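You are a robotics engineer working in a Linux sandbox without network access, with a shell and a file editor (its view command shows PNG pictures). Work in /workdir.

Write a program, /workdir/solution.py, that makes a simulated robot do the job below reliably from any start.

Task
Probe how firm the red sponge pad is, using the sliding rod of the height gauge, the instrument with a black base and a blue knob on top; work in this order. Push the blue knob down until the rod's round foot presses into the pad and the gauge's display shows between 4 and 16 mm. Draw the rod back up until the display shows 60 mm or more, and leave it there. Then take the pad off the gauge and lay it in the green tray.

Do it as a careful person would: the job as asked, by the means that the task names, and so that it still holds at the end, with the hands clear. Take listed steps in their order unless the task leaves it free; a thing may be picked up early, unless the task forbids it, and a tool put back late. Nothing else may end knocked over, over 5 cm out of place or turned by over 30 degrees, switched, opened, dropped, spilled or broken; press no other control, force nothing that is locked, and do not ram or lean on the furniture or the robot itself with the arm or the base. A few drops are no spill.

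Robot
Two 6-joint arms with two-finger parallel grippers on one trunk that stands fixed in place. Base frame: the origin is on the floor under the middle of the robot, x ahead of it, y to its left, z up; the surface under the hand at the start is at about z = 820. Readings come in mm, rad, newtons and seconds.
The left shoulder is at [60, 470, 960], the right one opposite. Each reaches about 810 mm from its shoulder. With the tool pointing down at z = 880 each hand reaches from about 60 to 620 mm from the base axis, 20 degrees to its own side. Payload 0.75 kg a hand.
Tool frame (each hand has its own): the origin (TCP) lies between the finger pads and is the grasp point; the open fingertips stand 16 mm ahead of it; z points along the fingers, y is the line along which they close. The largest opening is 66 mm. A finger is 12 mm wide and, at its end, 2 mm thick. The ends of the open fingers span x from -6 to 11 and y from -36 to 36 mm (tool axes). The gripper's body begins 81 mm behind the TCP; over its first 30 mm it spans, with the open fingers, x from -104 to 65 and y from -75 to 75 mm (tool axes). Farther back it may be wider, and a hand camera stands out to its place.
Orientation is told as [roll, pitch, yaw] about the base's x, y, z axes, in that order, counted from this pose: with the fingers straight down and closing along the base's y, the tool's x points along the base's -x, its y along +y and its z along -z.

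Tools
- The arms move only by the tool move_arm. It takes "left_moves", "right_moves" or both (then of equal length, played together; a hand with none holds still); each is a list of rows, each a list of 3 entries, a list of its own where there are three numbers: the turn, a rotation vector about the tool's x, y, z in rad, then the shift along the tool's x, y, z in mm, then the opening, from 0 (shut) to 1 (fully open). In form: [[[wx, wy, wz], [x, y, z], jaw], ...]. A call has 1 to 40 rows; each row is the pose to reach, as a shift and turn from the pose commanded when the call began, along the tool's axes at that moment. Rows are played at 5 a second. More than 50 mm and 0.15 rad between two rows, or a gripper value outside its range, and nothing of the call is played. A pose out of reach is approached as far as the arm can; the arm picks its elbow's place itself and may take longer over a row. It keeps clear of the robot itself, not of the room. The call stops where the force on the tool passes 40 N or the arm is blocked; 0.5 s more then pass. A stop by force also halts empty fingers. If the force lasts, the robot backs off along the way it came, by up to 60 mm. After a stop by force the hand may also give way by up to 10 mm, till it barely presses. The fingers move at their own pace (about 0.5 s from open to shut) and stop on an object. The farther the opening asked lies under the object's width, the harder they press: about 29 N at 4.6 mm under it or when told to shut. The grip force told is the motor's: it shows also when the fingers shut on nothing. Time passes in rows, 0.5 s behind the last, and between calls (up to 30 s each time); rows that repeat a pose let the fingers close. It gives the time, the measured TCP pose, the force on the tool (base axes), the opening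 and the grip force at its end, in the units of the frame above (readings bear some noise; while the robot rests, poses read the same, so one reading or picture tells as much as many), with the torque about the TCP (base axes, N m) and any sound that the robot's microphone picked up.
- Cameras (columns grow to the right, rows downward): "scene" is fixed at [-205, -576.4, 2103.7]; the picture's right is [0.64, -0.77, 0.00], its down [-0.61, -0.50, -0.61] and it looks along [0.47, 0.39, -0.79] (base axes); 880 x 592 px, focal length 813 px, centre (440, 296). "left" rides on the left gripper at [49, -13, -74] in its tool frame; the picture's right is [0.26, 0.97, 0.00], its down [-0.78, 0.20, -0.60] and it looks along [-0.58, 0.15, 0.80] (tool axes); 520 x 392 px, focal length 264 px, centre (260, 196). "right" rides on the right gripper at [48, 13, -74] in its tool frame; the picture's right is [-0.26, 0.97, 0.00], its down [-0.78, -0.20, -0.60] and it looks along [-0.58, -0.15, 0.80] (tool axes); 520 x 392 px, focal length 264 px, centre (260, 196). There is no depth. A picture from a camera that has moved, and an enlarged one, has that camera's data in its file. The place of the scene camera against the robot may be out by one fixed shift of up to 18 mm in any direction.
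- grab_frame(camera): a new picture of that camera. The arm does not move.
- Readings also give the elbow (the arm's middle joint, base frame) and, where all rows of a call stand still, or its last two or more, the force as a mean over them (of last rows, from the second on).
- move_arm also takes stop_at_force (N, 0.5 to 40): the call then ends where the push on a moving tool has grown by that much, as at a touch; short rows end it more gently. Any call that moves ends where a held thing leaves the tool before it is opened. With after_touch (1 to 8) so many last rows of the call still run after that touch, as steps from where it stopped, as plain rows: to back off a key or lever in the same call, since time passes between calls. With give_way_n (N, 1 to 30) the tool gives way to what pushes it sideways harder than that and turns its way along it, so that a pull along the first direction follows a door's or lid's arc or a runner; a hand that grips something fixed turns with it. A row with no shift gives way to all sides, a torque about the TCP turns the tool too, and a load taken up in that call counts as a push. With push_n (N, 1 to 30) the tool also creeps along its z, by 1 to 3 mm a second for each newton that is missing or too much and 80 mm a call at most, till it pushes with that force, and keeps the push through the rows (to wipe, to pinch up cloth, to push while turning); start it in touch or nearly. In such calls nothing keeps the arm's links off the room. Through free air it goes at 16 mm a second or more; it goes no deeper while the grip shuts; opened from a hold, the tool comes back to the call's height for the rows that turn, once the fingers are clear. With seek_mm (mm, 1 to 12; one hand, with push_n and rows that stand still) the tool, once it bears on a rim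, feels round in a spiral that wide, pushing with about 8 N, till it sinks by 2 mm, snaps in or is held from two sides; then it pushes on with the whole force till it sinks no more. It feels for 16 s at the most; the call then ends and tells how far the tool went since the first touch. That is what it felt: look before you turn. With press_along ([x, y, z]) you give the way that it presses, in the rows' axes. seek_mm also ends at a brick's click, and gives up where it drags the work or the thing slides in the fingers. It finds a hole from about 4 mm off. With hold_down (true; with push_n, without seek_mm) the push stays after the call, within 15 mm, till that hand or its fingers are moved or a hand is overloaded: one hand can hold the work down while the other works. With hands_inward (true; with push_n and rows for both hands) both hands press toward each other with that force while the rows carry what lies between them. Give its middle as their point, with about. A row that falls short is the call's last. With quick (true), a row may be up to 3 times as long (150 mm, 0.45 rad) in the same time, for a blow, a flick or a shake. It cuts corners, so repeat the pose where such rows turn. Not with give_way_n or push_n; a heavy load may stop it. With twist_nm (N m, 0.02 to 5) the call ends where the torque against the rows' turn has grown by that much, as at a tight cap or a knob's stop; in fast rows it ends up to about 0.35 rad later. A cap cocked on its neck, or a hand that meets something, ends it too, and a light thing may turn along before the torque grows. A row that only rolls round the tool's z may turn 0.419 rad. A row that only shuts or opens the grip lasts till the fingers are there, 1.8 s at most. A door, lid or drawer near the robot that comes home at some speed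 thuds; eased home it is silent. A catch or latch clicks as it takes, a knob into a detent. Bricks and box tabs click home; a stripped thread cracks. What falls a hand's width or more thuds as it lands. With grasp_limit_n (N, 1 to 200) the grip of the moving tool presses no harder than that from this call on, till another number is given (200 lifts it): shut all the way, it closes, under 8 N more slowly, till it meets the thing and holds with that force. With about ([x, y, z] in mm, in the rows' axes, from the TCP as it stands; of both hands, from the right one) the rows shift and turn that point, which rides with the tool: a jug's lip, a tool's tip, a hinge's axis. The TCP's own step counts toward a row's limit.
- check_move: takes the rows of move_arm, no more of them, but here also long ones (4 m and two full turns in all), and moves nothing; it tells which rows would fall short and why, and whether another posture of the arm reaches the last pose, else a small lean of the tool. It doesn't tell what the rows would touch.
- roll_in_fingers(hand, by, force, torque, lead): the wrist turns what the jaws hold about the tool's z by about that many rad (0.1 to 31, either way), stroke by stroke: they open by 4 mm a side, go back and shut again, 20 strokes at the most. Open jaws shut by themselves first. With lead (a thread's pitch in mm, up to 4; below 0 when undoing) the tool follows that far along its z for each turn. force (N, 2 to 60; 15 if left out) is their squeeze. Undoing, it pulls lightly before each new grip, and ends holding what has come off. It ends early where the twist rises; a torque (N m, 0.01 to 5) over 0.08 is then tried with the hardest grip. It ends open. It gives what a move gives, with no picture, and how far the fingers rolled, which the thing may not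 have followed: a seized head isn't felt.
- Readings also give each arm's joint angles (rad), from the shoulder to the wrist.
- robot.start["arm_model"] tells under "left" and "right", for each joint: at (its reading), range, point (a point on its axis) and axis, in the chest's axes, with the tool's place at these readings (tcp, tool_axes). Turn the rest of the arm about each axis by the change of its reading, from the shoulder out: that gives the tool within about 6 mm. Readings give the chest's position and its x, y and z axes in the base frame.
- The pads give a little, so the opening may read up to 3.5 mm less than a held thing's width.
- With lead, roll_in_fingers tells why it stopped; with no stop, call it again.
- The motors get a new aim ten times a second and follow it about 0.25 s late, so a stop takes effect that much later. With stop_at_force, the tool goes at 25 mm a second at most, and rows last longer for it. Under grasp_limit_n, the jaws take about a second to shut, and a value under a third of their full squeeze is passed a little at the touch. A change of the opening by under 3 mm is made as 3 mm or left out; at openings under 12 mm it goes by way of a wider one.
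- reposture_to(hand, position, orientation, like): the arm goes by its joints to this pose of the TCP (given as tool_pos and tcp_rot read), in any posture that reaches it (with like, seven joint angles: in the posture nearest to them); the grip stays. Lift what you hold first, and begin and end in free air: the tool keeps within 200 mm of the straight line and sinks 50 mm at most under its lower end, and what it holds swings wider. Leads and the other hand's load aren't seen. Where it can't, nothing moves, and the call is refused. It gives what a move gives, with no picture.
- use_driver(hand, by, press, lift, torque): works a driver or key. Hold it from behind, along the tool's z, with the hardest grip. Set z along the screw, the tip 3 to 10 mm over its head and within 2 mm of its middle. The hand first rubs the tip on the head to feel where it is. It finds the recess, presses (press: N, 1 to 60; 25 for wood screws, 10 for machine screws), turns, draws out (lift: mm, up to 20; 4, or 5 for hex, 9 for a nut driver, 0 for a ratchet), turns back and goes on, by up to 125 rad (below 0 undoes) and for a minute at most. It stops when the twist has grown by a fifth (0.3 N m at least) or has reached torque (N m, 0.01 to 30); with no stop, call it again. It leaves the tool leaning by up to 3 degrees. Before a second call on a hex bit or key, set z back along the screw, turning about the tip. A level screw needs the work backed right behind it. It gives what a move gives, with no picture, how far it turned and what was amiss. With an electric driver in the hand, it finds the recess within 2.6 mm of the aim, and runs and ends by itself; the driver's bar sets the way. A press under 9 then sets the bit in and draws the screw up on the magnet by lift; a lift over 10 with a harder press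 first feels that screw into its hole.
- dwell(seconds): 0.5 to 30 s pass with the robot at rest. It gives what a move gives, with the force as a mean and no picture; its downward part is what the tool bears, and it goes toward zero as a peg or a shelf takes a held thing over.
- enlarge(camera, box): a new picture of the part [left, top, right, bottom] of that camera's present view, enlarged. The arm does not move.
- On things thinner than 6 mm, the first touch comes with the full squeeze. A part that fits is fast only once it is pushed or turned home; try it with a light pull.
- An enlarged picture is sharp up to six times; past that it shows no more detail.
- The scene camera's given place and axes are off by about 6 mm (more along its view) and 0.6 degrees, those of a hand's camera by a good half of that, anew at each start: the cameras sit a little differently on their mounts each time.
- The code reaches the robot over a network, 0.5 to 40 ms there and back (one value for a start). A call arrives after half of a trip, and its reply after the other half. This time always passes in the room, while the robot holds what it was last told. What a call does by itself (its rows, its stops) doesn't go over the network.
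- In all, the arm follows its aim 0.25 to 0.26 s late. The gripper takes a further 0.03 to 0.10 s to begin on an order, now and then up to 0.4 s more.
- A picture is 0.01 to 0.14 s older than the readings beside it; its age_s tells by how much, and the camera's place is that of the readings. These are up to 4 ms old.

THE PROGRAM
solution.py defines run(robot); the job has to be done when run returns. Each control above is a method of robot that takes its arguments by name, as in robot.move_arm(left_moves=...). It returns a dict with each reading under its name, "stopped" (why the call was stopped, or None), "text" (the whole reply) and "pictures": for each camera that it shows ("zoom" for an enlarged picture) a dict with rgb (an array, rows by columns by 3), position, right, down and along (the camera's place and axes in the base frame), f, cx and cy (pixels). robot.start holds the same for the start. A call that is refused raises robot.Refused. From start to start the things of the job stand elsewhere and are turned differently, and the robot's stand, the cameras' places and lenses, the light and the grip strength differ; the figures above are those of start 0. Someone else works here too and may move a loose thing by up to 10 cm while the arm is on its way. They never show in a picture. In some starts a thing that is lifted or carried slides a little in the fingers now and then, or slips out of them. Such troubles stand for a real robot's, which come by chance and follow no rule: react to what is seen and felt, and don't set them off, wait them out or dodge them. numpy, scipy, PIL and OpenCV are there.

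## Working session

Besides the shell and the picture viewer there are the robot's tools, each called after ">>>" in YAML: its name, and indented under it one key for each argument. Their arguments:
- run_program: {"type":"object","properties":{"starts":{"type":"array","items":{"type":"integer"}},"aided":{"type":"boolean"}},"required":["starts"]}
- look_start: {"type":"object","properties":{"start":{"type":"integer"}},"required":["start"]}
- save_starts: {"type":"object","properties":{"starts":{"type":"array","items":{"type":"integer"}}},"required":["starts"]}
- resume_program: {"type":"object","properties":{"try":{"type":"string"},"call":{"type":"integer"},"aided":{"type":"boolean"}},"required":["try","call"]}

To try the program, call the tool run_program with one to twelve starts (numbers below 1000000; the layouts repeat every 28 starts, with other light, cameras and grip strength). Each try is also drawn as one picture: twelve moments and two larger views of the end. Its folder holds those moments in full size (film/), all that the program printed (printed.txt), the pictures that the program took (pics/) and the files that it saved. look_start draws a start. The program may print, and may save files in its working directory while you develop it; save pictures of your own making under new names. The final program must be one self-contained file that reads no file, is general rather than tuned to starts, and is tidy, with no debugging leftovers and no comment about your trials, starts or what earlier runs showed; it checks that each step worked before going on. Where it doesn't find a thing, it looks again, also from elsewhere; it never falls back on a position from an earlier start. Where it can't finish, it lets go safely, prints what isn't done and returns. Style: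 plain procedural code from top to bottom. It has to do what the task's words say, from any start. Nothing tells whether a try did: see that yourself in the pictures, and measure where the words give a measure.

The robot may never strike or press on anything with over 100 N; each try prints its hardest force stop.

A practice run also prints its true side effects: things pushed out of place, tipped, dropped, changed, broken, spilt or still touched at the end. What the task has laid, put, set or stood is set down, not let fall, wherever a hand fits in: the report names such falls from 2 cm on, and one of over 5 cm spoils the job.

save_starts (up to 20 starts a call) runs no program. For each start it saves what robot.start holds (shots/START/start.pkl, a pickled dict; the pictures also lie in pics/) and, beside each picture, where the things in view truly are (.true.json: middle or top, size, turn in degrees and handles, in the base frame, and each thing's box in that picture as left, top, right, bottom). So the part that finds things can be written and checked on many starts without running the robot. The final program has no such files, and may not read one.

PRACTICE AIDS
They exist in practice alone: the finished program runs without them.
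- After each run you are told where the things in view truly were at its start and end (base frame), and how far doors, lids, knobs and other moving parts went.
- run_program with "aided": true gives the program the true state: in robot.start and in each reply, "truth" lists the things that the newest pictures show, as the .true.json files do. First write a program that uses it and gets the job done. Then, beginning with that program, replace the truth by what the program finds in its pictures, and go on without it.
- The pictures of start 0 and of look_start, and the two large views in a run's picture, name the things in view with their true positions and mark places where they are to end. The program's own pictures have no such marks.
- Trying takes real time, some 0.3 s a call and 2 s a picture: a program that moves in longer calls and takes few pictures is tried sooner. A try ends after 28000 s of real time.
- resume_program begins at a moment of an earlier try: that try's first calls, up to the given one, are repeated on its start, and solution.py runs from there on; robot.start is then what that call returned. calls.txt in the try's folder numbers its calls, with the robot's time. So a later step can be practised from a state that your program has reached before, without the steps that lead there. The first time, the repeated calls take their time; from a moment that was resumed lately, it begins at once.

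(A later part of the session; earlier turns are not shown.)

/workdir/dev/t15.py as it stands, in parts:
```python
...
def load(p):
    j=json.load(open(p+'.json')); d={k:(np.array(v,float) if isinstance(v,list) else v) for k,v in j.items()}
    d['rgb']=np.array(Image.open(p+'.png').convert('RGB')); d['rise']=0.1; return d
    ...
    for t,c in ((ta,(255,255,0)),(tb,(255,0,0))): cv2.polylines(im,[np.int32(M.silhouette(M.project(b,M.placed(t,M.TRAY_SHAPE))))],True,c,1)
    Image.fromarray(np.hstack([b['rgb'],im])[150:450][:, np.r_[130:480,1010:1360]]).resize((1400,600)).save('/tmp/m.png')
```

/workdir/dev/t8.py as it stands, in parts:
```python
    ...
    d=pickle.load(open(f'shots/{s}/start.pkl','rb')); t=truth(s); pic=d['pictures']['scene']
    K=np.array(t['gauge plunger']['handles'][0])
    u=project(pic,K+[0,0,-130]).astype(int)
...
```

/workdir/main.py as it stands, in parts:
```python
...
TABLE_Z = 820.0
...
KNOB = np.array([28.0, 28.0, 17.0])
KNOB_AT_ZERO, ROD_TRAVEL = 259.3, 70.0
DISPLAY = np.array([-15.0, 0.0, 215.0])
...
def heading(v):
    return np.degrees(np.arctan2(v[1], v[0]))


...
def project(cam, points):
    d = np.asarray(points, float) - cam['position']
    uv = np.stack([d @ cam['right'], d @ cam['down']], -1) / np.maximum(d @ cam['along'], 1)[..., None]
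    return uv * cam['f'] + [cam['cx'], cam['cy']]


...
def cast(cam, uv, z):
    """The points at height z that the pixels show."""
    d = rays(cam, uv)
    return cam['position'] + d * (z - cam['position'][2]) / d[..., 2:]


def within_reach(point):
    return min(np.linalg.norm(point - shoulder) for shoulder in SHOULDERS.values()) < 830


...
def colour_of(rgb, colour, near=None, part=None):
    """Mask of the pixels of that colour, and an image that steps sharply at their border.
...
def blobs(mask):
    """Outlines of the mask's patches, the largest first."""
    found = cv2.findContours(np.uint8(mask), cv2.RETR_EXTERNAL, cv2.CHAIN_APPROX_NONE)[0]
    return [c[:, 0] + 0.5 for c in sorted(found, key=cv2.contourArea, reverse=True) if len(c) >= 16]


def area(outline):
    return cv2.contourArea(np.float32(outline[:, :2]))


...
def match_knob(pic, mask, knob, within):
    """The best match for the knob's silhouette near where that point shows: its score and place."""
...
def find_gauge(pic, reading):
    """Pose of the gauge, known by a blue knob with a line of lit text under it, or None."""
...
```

```bash
cd /workdir; nproc; cat > /tmp/g.py <<'E'
import sys,pickle,numpy as np,cv2
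sys.path.insert(0,'/workdir')
from main import *
np.set_printoptions(suppress=True,precision=1,linewidth=200)
st=pickle.load(open(f'/workdir/shots/{sys.argv[1]}/start.pkl','rb')); pic={**st['pictures']['scene'],'rise':.1}
z = TABLE_Z + KNOB_AT_ZERO + 70
mask = colour_of(pic['rgb'], 'blue')[0]
lit = colour_of(pic['rgb'], 'green')[0] & (pic['rgb'][..., 1] > 70)
lit = cast(pic, np.argwhere(lit)[:, ::-1] + 0.5, TABLE_Z + DISPLAY[2])[:, :2]
for outline in blobs(mask):
    points = cast(pic, outline, z)
    if not (0.5 < area(points) / KNOB[0] ** 2 < 3 and within_reach(points.mean(0))): continue
    score, knob = match_knob(pic, mask, points.mean(0), KNOB[0] / 2)
    text = lit[np.linalg.norm(lit - knob[:2], axis=1) < 55]
    print(score,knob,len(text), len(text)>2 and np.sqrt(np.linalg.eigvalsh(np.cov(text.T))))
print(pic['rgb'][268:279,585:600,:].transpose(2,0,1))
E
python3 /tmp/g.py 11200
```

```text
2
0.9112429 [ 528.5 -257.1 1149.5] 6 [ 0.8 18.9]
0.3623724 [ 809.1  656.5 1144. ] 0 False
[[[ 69  68  69  71  70  73  73  62  61  62  50  51  37  39  23]
  [ 40  20  21   0   1   0   0   0   3   4   2   0   0   0   3]
  [  0   0   0   0   0   0   0   0   0   0   0   0   0   0   0]
  [  0 227 206 206  76 209 197 255  50   0  68 221 168 241 143]
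  [  0   0 191 148 150 177  27 243   0   0 236 152 190 191 138]
  [ 43 237  87   0  96 190 229   0   0   0  79   0   0   0   0]
  [  0   0   0   0   0   0   0   0   2   0   0   0   0   0   0]
  [  1   0   2   2  24  22  21  42  41  54  52  52  64  62  74]
  [ 62  73  74  73  69  70  69  70  68  68  67  67  66  65  65]
  [ 66  64  63  64  63  63  63  64  64  63  63  65  65  64  62]
  [ 64  64  66  66  66  66  68  69  71  73  72  72  74  74  76]]

 [[ 72  72  72  75  75  77  77  67  66  68  57  59  45  48  35]
  [ 51  34  36  16  19  17  17  17  20  21  21  21  21  22  24]
  [ 15  10   7  11   0  13   5  17  12  24  11  14   1  15   0]
  [ 28 255 255 255 148 255 255 255  85   2 117 255 234 255 201]
  [  0  15 255 227 235 255  97 255  18  20 255 219 255 255 202]
  [ 89 255 144   6 162 255 255  20  13  14 121   4   9   7   2]
  [  9  16  12  19   9   4  12  11  20  18  13  18  21  19  18]
  [ 19  17  19  18  39  36  33  50  49  62  59  59  70  68  79]
  [ 69  78  78  77  72  72  70  69  68  68  66  66  66  64  64]
  [ 65  63  61  61  61  61  61  61  62  60  59  61  62  61  59]
  [ 60  61  63  64  63  63  65  66  68  70  69  69  71  70  73]]

 [[ 68  67  67  70  71  73  72  62  60  62  50  52  39  42  27]
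  [ 43  24  26   5   8   6   6   6   9  10   9   9  10  11  13]
  [  1   0   0   0   0   0   0   1   0   8   0   0   0   0   0]
  [  8 252 237 239 110 242 229 255  68   0  93 251 199 255 170]
  [  0   0 224 184 188 216  64 255   2   1 255 184 222 222 167]
  [ 62 255 112   0 124 221 255   3   0   0  98   0   0   0   0]
  [  0   0   0   0   0   0   0   0  10   6   0   4   8   7   5]
  [  7   5   9   6  28  25  24  43  42  56  52  52  64  62  73]
  [ 63  73  74  72  68  68  67  67  65  65  64  63  62  60  61]
  [ 62  61  60  60  59  59  59  59  60  59  59  60  60  58  57]
  [ 58  59  61  61  60  60  62  63  65  69  67  66  68  68  71]]]
```

```bash
cd /workdir; cat > dev/t18.py <<'E'
import sys,pickle,json,glob,os,numpy as np,cv2
sys.path.insert(0,'/workdir')
import main as M
from main import *
np.set_printoptions(suppress=True,precision=1,linewidth=200)
T=[]
for d in sorted(glob.glob('shots/*'),key=lambda d:int(d[6:])):
    st=pickle.load(open(d+'/start.pkl','rb')); pic={**st['pictures']['scene'],'rise':.1}
    tr=json.load(open(d+'/pics/000_scene.true.json'))
    tr=tr if isinstance(tr,list) else tr['things']
    pl=[t for t in tr if t['name']=='gauge plunger'][0]['centre']
    mask = colour_of(pic['rgb'], 'blue')[0]
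    score,knob=match_knob(pic,mask,np.array([pl[0],pl[1],820+259.3+68.7]),45)
    lit = colour_of(pic['rgb'], 'green')[0] & (pic['rgb'][..., 1] > 70)
    lit = cast(pic, np.argwhere(lit)[:, ::-1] + 0.5, TABLE_Z + DISPLAY[2])[:, :2]
    text = lit[np.linalg.norm(lit - knob[:2], axis=1) < 55]
    g=find_gauge(pic,70)
    c=project(pic,np.r_[knob[:2],1035]+[-15,0,0]).astype(int)
    crop=pic['rgb'][max(0,c[1]-30):c[1]+30,max(0,c[0]-40):c[0]+40]
    im=np.zeros((60,80,3),np.uint8); im[:crop.shape[0],:crop.shape[1]]=crop
    im=cv2.resize(im,None,fx=2,fy=2,interpolation=cv2.INTER_NEAREST); cv2.putText(im,f'{d[6:]} {len(text)}',(2,12),0,.4,(255,255,0)); T.append(im)
    if g is None or len(text)<45 or score<.7: print(d,round(score,2),len(text),g and (g[0]-[pl[0],pl[1],820],round(heading(g[1][:,0]),1)))
while len(T)%12: T.append(0*T[0])
cv2.imwrite('/tmp/m.png',np.vstack([np.hstack(T[i:i+12]) for i in range(0,len(T),12)])[...,::-1])
E
python3 dev/t18.py
```

```text
shots/1 0.89 42 (array([-2.6,  5.5,  0. ]), np.float64(-0.3))
shots/6 0.92 33 (array([-2.1,  5.8,  0. ]), np.float64(-1.8))
shots/13 0.92 44 (array([ 5.7, -2.3,  0. ]), np.float64(0.4))
shots/16 0.89 29 (array([-3.6,  8.9,  0. ]), np.float64(-1.1))
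shots/29 0.89 40 (array([-3.9, -3.7,  0. ]), np.float64(-0.3))
shots/1809 0.87 43 (array([-9.8, 21. ,  0. ]), np.float64(0.1))
shots/2415 0.89 38 (array([5.9, 5.7, 0. ]), np.float64(0.4))
shots/3909 0.88 39 (array([ 8. , 15.4,  0. ]), np.float64(-0.9))
shots/4616 0.85 13 (array([-3.5,  3. ,  0. ]), np.float64(0.0))
shots/4919 0.91 22 (array([ 15.1, -17.3,   0. ]), np.float64(-0.3))
shots/5020 0.89 13 None
shots/5222 0.89 43 (array([  3.8, -17.5,   0. ]), np.float64(1.0))
shots/5424 0.88 40 (array([18., -3.,  0.]), np.float64(0.0))
shots/5525 0.89 44 (array([ 1.2, -8. ,  0. ]), np.float64(0.4))
shots/7646 0.9 39 (array([-7. , 10.7,  0. ]), np.float64(0.0))
shots/8454 0.91 6 None
shots/8959 0.95 43 (array([8.6, 1.7, 0. ]), np.float64(-1.3))
shots/9161 0.9 42 (array([-8.8, -7. ,  0. ]), np.float64(-0.8))
shots/9363 0.94 35 (array([ 10.7, -12.7,   0. ]), np.float64(-1.1))
shots/10070 0.91 39 (array([-15. ,   6.6,   0. ]), np.float64(-0.5))
shots/10272 0.92 41 (array([-8.2, -9.6,  0. ]), np.float64(-0.4))
shots/11200 0.91 6 None
```

View /tmp/m.png

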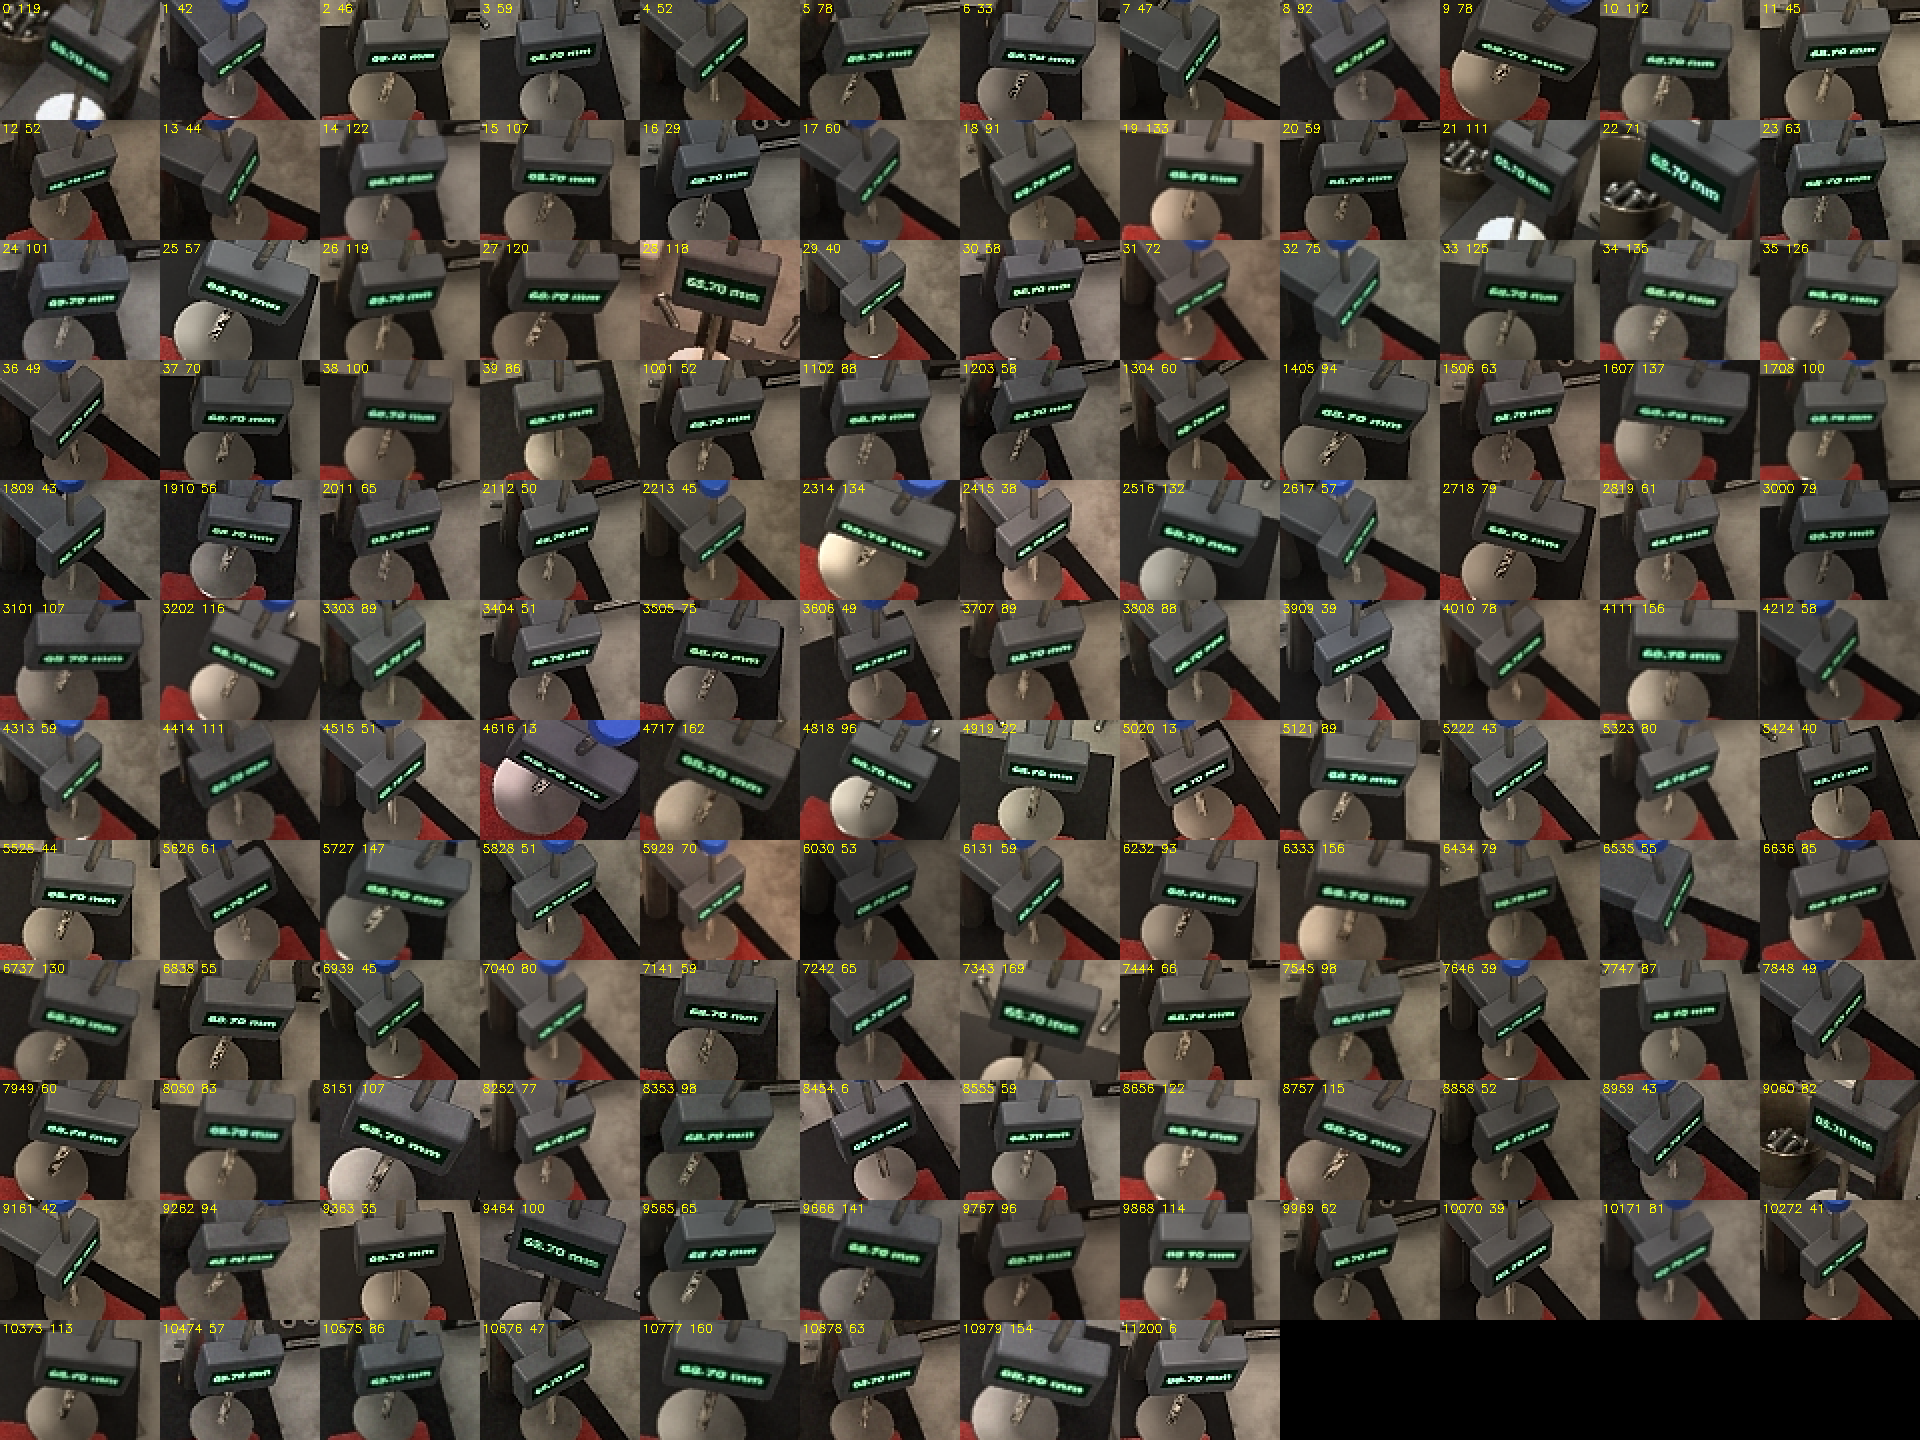

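```bash
cd /workdir; cat > dev/t19.py <<'E'
import sys,pickle,json,glob,os,numpy as np,cv2
sys.path.insert(0,'/workdir')
from main import *
np.set_printoptions(suppress=True,precision=1,linewidth=200)
R={}
for d in sorted(glob.glob('shots/*'),key=lambda d:int(d[6:])):
    st=pickle.load(open(d+'/start.pkl','rb')); pic={**st['pictures']['scene'],'rise':.1}
    tr=json.load(open(d+'/pics/000_scene.true.json'))
    tr=tr if isinstance(tr,list) else tr['things']
    pl=[t for t in tr if t['name']=='gauge plunger'][0]['centre']
    mask = colour_of(pic['rgb'], 'blue')[0]
    score,knob=match_knob(pic,mask,np.array([pl[0],pl[1],820+259.3+68.7]),45)
    gm=np.uint8(colour_of(pic['rgb'], 'green')[0]); G=pic['rgb'][...,1]
    r,g,b=cv2.GaussianBlur(np.float32(pic['rgb']),(0,0),.8).transpose(2,0,1)
    p2=(g-(r+b)/2)/(g+25); p1=(g-np.maximum(r,b))/(g+25)
    V={'old':(gm>0)&(G>70),'close5':(cv2.morphologyEx(gm,cv2.MORPH_CLOSE,np.ones((5,5)))>0)&(G>70),'dil':(cv2.dilate(gm,np.ones((3,3)))>0)&(G>90),
       'mean.12':(p2>.12)&(G>70),'mean.1':(p2>.1)&(G>80),'max.08':(p1>.08)&(G>70),'win':gm>0,'both':(p1>.06)&(p2>.11)&(G>70)}
    for k,lit in V.items():
        lit = cast(pic, np.argwhere(lit)[:, ::-1] + 0.5, TABLE_Z + DISPLAY[2])[:, :2]
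        text = lit[np.linalg.norm(lit - knob[:2], axis=1) < 55]
        if len(text)<3: R.setdefault(k,[]).append([len(text),0,0,0,int(d[6:])]); continue
        sp,di=np.linalg.eigh(np.cov(text.T)); back=di[:,0]*np.sign(di[0,0])
        R.setdefault(k,[]).append([len(text),*np.sqrt(sp),heading(back),int(d[6:])])
for k,v in R.items():
    v=np.array(v); print(k,'n',np.sort(v[:,0])[[0,1,2,3,-1]],'thin',np.sort(v[:,1])[[0,-3,-2,-1]],'long',np.sort(v[:,2])[[0,1,-2,-1]],'yaw',np.sort(v[:,3])[[0,1,-2,-1]], v[np.argmax(v[:,1]),4])
E
python3 dev/t19.py; python3 - <<'E'
import cv2,numpy as np
d='/workdir/runs/027_start11200/pics/'
I=[cv2.imread(d+n+'.png') for n in ('009_right','013_right','017_left','020_left')]
cv2.imwrite('/tmp/m.png',np.vstack([np.hstack(I[:2]),np.hstack(I[2:])]))
E
```

```text
old n [  6.   6.  13.  13. 169.] thin [0.8 2.7 2.7 2.9] long [ 8.2 12.5 17.1 18.9] yaw [-2.7 -2.2  1.   3.7] 22.0
close5 n [ 20.  26.  40.  41. 169.] thin [0.8 2.5 2.7 2.9] long [11.1 14.7 16.9 17.8] yaw [-2.4 -2.1  0.7  0.8] 22.0
dil n [ 33.  36.  37.  37. 142.] thin [0.8 2.4 2.5 3.1] long [14.  15.3 17.1 18. ] yaw [-2.8 -2.1  0.9  0.9] 22.0
mean.12 n [ 40.  41.  41.  42. 189.] thin [0.8 2.5 2.7 2.9] long [15.2 15.4 16.7 17.7] yaw [-2.4 -2.1  0.7  0.8] 22.0
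mean.1 n [ 39.  39.  40.  40. 185.] thin [0.8 2.5 2.6 2.9] long [15.2 15.2 16.7 17.2] yaw [-2.5 -2.   0.9  1. ] 22.0
max.08 n [ 40.  41.  41.  42. 172.] thin [0.8 2.7 2.8 2.9] long [15.2 15.4 16.8 17.3] yaw [-2.4 -2.1  0.7  1.6] 22.0
win n [ 43.  51.  76.  97. 420.] thin [1.2 5.9 6.6 6.8] long [15.  15.2 18.7 19.2] yaw [-5.4 -3.8  2.2  2.4] 22.0
both n [ 40.  41.  41.  42. 188.] thin [0.8 2.5 2.7 2.9] long [15.2 15.4 16.7 17.5] yaw [-2.4 -2.1  0.7  0.8] 22.0
```

View /tmp/m.png

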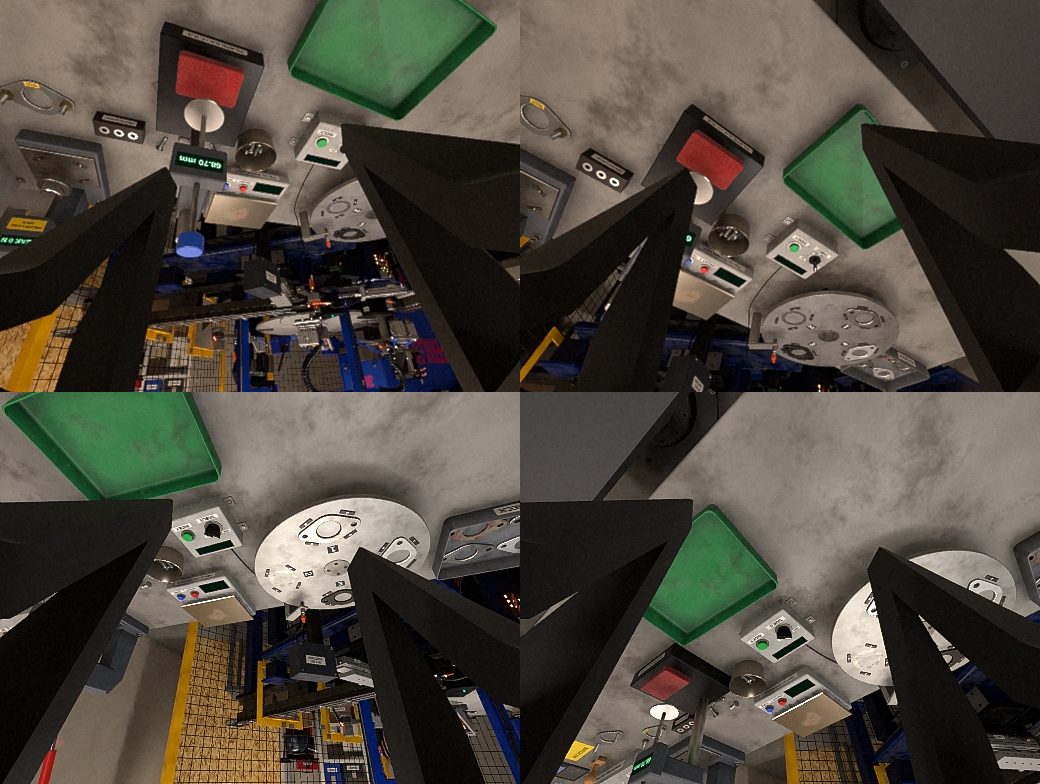

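```bash
cd /workdir; ls; wc -l src/*.py; cat src/c_vis.py
```

```text
build.sh
dev
main.py
pics
runs
shots
solution.py
src
src_bak_017
src_bak_019
src_bak_023
src_bak_025
start0
summ.py
   20 src/a_digits.py
   62 src/a_head.py
   88 src/b_geom.py
  232 src/c_vis.py
   51 src/d_ocr.py
  200 src/e_plan.py
  482 src/f_act.py
   63 src/z_debug.py
 1198 total

# ---------------------------------------------------------------- finding things in a picture

def sample(image, uv):
    return map_coordinates(image, [uv[..., 1] - 0.5, uv[..., 0] - 0.5], order=1, mode='nearest')


def colour_of(rgb, colour, near=None, part=None):
    """Mask of the pixels of that colour, and an image that steps sharply at their border.

    With the mask of a region, a pixel has to reach that part of the colour's strength in there.
    """
    r, g, b = cv2.GaussianBlur(np.float32(rgb), (0, 0), 0.8).transpose(2, 0, 1)
    if colour == 'red':
        purity, least, image = (r - np.maximum(g, b) - np.abs(g - b)) / (r + 25), 0.15, r - 0.6 * (g + b)
    elif colour == 'green':
        purity, least, image = (g - np.maximum(r, b)) / (g + 25), 0.15, g - np.maximum(r, b)
    else:
        purity, least, image = (b - np.maximum(r, g)) / (b + 25), 0.2, b - r
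    if near is not None and np.any(purity * near > least):
        strength = purity * np.sqrt(np.max([r, g, b], axis=0))
        return cv2.GaussianBlur(strength, (0, 0), 1.2) > part * np.median(strength[purity * near > least]), image
    return purity > least, image


def blobs(mask):
    """Outlines of the mask's patches, the largest first."""
    found = cv2.findContours(np.uint8(mask), cv2.RETR_EXTERNAL, cv2.CHAIN_APPROX_NONE)[0]
    return [c[:, 0] + 0.5 for c in sorted(found, key=cv2.contourArea, reverse=True) if len(c) >= 16]


def area(outline):
    return cv2.contourArea(np.float32(outline[:, :2]))


def silhouette(uv):
    return uv[cv2.convexHull(np.float32(uv), returnPoints=False)[:, 0]]


def filled(shape, uv):
    return cv2.fillConvexPoly(np.zeros(shape, np.float32), np.int32(np.round(silhouette(uv))), 1)


def steepest(image, points, normals, steps):
    """The points moved along their normals to where the image rises, and by how much it does."""
    profile = sample(image, points[:, None] + steps[None, :, None] * normals[:, None])
    weight = np.clip(np.gradient(profile, axis=1), 0, None) ** 2
    offset = weight @ steps / (weight.sum(1) + 1e-9)
    return points + normals * offset[:, None], profile[:, -1] - profile[:, 0]


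def fine_outline(outlines, image):
    """Some hundred points of the outlines, to a part of a pixel, none from the picture's border."""
    points = []
    for outline in outlines:
        along = np.roll(outline, -4, 0) - np.roll(outline, 4, 0)
        normals = along[:, ::-1] * [-1, 1] / (np.linalg.norm(along, axis=1)[:, None] + 1e-9)
        normals *= np.sign(((outline - outline.mean(0)) * normals).sum())
        inside = np.all((outline > 2) & (outline < np.array(image.shape[::-1]) - 2), axis=1)
        points.append(steepest(-image, outline, normals, np.arange(-4, 2.6, 0.25))[0][inside])
    points = np.vstack(points)
    return points[::len(points) // 300 + 1]


def outside_by(uv, outline):
    """How far each point of the outline lies outside the silhouette of uv."""
    hull = silhouette(uv)
    sides = np.roll(hull, -1, 0) - hull
    normals = sides[:, ::-1] * [1, -1] / (np.linalg.norm(sides, axis=1)[:, None] + 1e-9)
    return (outline @ normals.T - (hull * normals).sum(1)).max(1)


def fit_shape(cam, outline, shape, pose, rise=100.0, tilt=5.0):
    """The pose, near the given one, in which the shape's silhouette follows the outline.

    rise and tilt say how far it may leave the given height and slope. Returns that pose
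    and the share of the outline that it explains.
    """
    def changed(x):
        return pose[0] + x[:3], pose[1] @ Rotation.from_rotvec(x[3:], degrees=True).as_matrix()

    def gaps(x):
        return outside_by(project(cam, placed(changed(x), shape)), outline)

    def misfit(x, scale):
        gap = gaps(x)
        softened = scale * np.sign(gap) * np.sqrt(np.log1p((gap / scale) ** 2))
        return np.r_[softened * np.where(gap > 0, 1.4, 1), x[2] / rise, x[3:5] / tilt, x[5] / 200]

    x = np.zeros(6)
    if len(outline) < 10:
        return pose, 0.0
    for scale in (5, 1):
        x = least_squares(misfit, x, args=(scale,), max_nfev=60).x
    gap = gaps(x)
    return changed(x), np.mean(np.abs(gap) < 1.5) - np.mean(gap > 3)


def find_lying(pic, colour, shape, z, least_share):
    """Pose of the coloured thing within reach that lies about level at height z, or None."""
    mask, image = colour_of(pic['rgb'], colour)
    length, width = np.ptp(shape, axis=0)[:2]
    patches = []
    for outline in blobs(mask):
        points = cast(pic, outline, z)
        cover = area(points) / length / width
        if 0.04 < cover < 2 and within_reach(points.mean(0)):
            patches.append((outline, points.mean(0), cover))
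    best, best_share = None, least_share
    for middle in [middle for _, middle, cover in patches if cover > 0.25]:
        parts = [outline for outline, at, _ in patches if np.linalg.norm(at - middle) < 0.7 * length]
        (x, y), _, angle = cv2.minAreaRect(np.float32(cast(pic, np.vstack(parts), z)[:, :2]))
        for yaw in angle + np.arange(0, 180, 45):
            guess = np.array([x, y, z]), turn('z', yaw)
            pose, share = fit_shape(pic, fine_outline(parts, image), shape, guess, pic['rise'], 0.05)
            if share > best_share:
                best, best_share = (np.r_[pose[0][:2], z], pose[1]), share
    return best


def find_tray(pic):
    return find_lying(pic, 'green', TRAY_SHAPE, TABLE_Z + TRAY[2] / 2, 0.35)


def tray_has_moved(pic, tray):
    """Whether the tray shows beyond its known outline. An arm that hides a part of it does not matter."""
    known = silhouette(project(pic, placed(tray, TRAY_SHAPE)))
    gaps = [outside_by(known, outline) for outline in blobs(colour_of(pic['rgb'], 'green')[0])
            if area(outline) > 0.1 * area(known)]
    return any(gap.min() < 0 and np.mean(gap > 4) > 0.05 for gap in gaps)


def match_knob(pic, mask, knob, within):
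    """The best match for the knob's silhouette near where that point shows: its score and place."""
    middle = project(pic, knob)
    rim = project(pic, knob + KNOB_SHAPE) - middle
    n = int(np.abs(rim).max() * 1.3) + 2
    inner = filled((2 * n + 1, 2 * n + 1), rim + n)
    outer = filled(inner.shape, 1.3 * rim + n) - inner
    scores = cv2.filter2D(np.float32(mask), -1, inner / inner.sum() - outer / outer.sum())
    depth = (knob - pic['position']) @ pic['along']
    v, u = np.indices(scores.shape) + 0.5
    scores[np.hypot(u - middle[0], v - middle[1]) > within * pic['f'] / depth] = -1
    k = np.argmax(scores)
    return scores.flat[k], pic['position'] + depth * rays(pic, [u.flat[k], v.flat[k]])


def find_gauge(pic, reading):
    """Pose of the gauge, known by a blue knob with a line of lit text under it, or None."""
    z = TABLE_Z + KNOB_AT_ZERO + reading
    mask = colour_of(pic['rgb'], 'blue')[0]
    lit = colour_of(pic['rgb'], 'green')[0] & (pic['rgb'][..., 1] > 70)
    lit = cast(pic, np.argwhere(lit)[:, ::-1] + 0.5, TABLE_Z + DISPLAY[2])[:, :2]
    best, best_score = None, 0.45
    for outline in blobs(mask):
        points = cast(pic, outline, z)
        if not (0.5 < area(points) / KNOB[0] ** 2 < 3 and within_reach(points.mean(0))):
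            continue
        score, knob = match_knob(pic, mask, points.mean(0), KNOB[0] / 2)
        text = lit[np.linalg.norm(lit - knob[:2], axis=1) < 55]
        if score > best_score and len(text) > 12:
            spread, directions = np.linalg.eigh(np.cov(text.T))
            if 10 ** 2 < spread[1] < 22 ** 2 and spread[0] < spread[1] / 2:
                back = directions[:, 0] * np.sign(directions[:, 0] @ (knob - pic['position'])[:2])
                best, best_score = (np.r_[knob[:2], TABLE_Z], turn('z', heading(back))), score
    return best


def refine_knob(pic, knob):
    """Where a hand's picture shows the knob that is expected near that point, or None."""
    mask, image = colour_of(pic['rgb'], 'blue')
    guesses = [pic['position'] + (knob - pic['position']) * k for k in (0.8, 0.9, 1, 1.1, 1.25)]
    score, knob = max((match_knob(pic, mask, guess, 50) for guess in guesses), key=lambda m: m[0])
    outlines = blobs(mask * filled(mask.shape, project(pic, knob + 1.3 * KNOB_SHAPE)))
    if score < 0.4 or not outlines:
        return None
    pose, share = fit_shape(pic, fine_outline(outlines[:1], image), KNOB_SHAPE, (knob, np.eye(3)))
    return pose[0] if share > 0.6 else knob


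def refine_pad(pic, pad, on_gauge, roughly=False):
    """Pose of the pad that a hand's picture shows near the given one, and how well it fits.

    The gauge's base mirrors the pad, so red is judged strictly there. Elsewhere its shaded sides
    are pale, so red is judged loosely, or only the upper face is taken.
    """
    size = pic['rgb'].shape[:2]
    expected = silhouette(project(pic, placed(pad, PAD_SHAPE)))
    slack = (70 if roughly else 10) * pic['f'] / np.linalg.norm(pad[0] - pic['position'])
    fits = [(pad, 0.0)]
    for part, shape in ([(0.35, PAD_SHAPE), (0.5, PAD_SHAPE), (0.62, PAD_SHAPE)] if on_gauge else
                        [(0.1, PAD_SHAPE), (0.2, PAD_SHAPE), (0.62, PAD_FACE)]):
        mask, image = colour_of(pic['rgb'], 'red', filled(size, expected), part)
        parts = [outline for outline in blobs(mask) if area(outline) > 0.06 * area(expected)
                 and outside_by(expected, outline.mean(0)[None])[0] < slack]
        if sum(map(area, parts)) > 0.25 * area(expected):
            middle = (parts[0].min(0) + parts[0].max(0)) / 2
            centre = pic['position'] + (pad[0] - pic['position']) @ pic['along'] * rays(pic, middle)
            pose, share = fit_shape(pic, fine_outline(parts, image), shape, (centre, pad[1]) if roughly else pad)
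            region = filled(size, project(pic, placed(pose, shape)))
            fits.append((pose, share * min(1, 1.2 * np.sum(mask * region) / (region.sum() + 1))))
    return max(fits, key=lambda fit: fit[1])


def calibrate_camera(pic, tool, hand):
    """A hand camera's place in tool axes, set right by how the open fingers show, and how surely."""
    cam = {**pic, **{axis: pic[axis] @ tool[1] for axis in ('right', 'down', 'along')},
           'position': local(tool, pic['position'])}
    grey = cv2.GaussianBlur(np.float32(pic['rgb']).mean(2), (0, 0), 0.6)
    grey /= np.percentile(grey, 75) + 1e-6
    points, normals = [], []
    for corners in FINGER_OUTLINES * [1, 1 if hand == 'right' else -1, 1]:
        uv = project(cam, corners)
        for k in range(3):
            normal = unit(uv[k + 1] - uv[k])[::-1] * [1, -1]
            normals += [normal * np.sign(normal @ (uv[k:k + 2].mean(0) - uv.mean(0)))] * 10
            points += [corners[k] + s * (corners[k + 1] - corners[k]) for s in np.linspace(0.15, 0.85, 10)]
    points, normals = np.array(points), np.array(normals)

    shifts = np.array(list(itertools.product(np.arange(-9, 9.1, 0.75), repeat=3)))
    uv = project(cam, points - shifts[:, None])
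    contrast = np.clip(sample(grey, uv + 2 * normals) - sample(grey, uv - 2 * normals), -0.4, 0.4)
    shift = shifts[np.argmax(contrast.mean(1))]
    edges, step = steepest(grey, project(cam, points - shift), normals, np.arange(-4, 4.1, 0.25))
    clear = step > 0.25

    def misfit(s):
        return np.r_[((project(cam, points - s) - edges) * normals).sum(1)[clear], 0.1 * s]

    cam['position'] = cam['position'] + least_squares(misfit, shift, loss='soft_l1', f_scale=0.4).x
    return cam, clear.mean()
```

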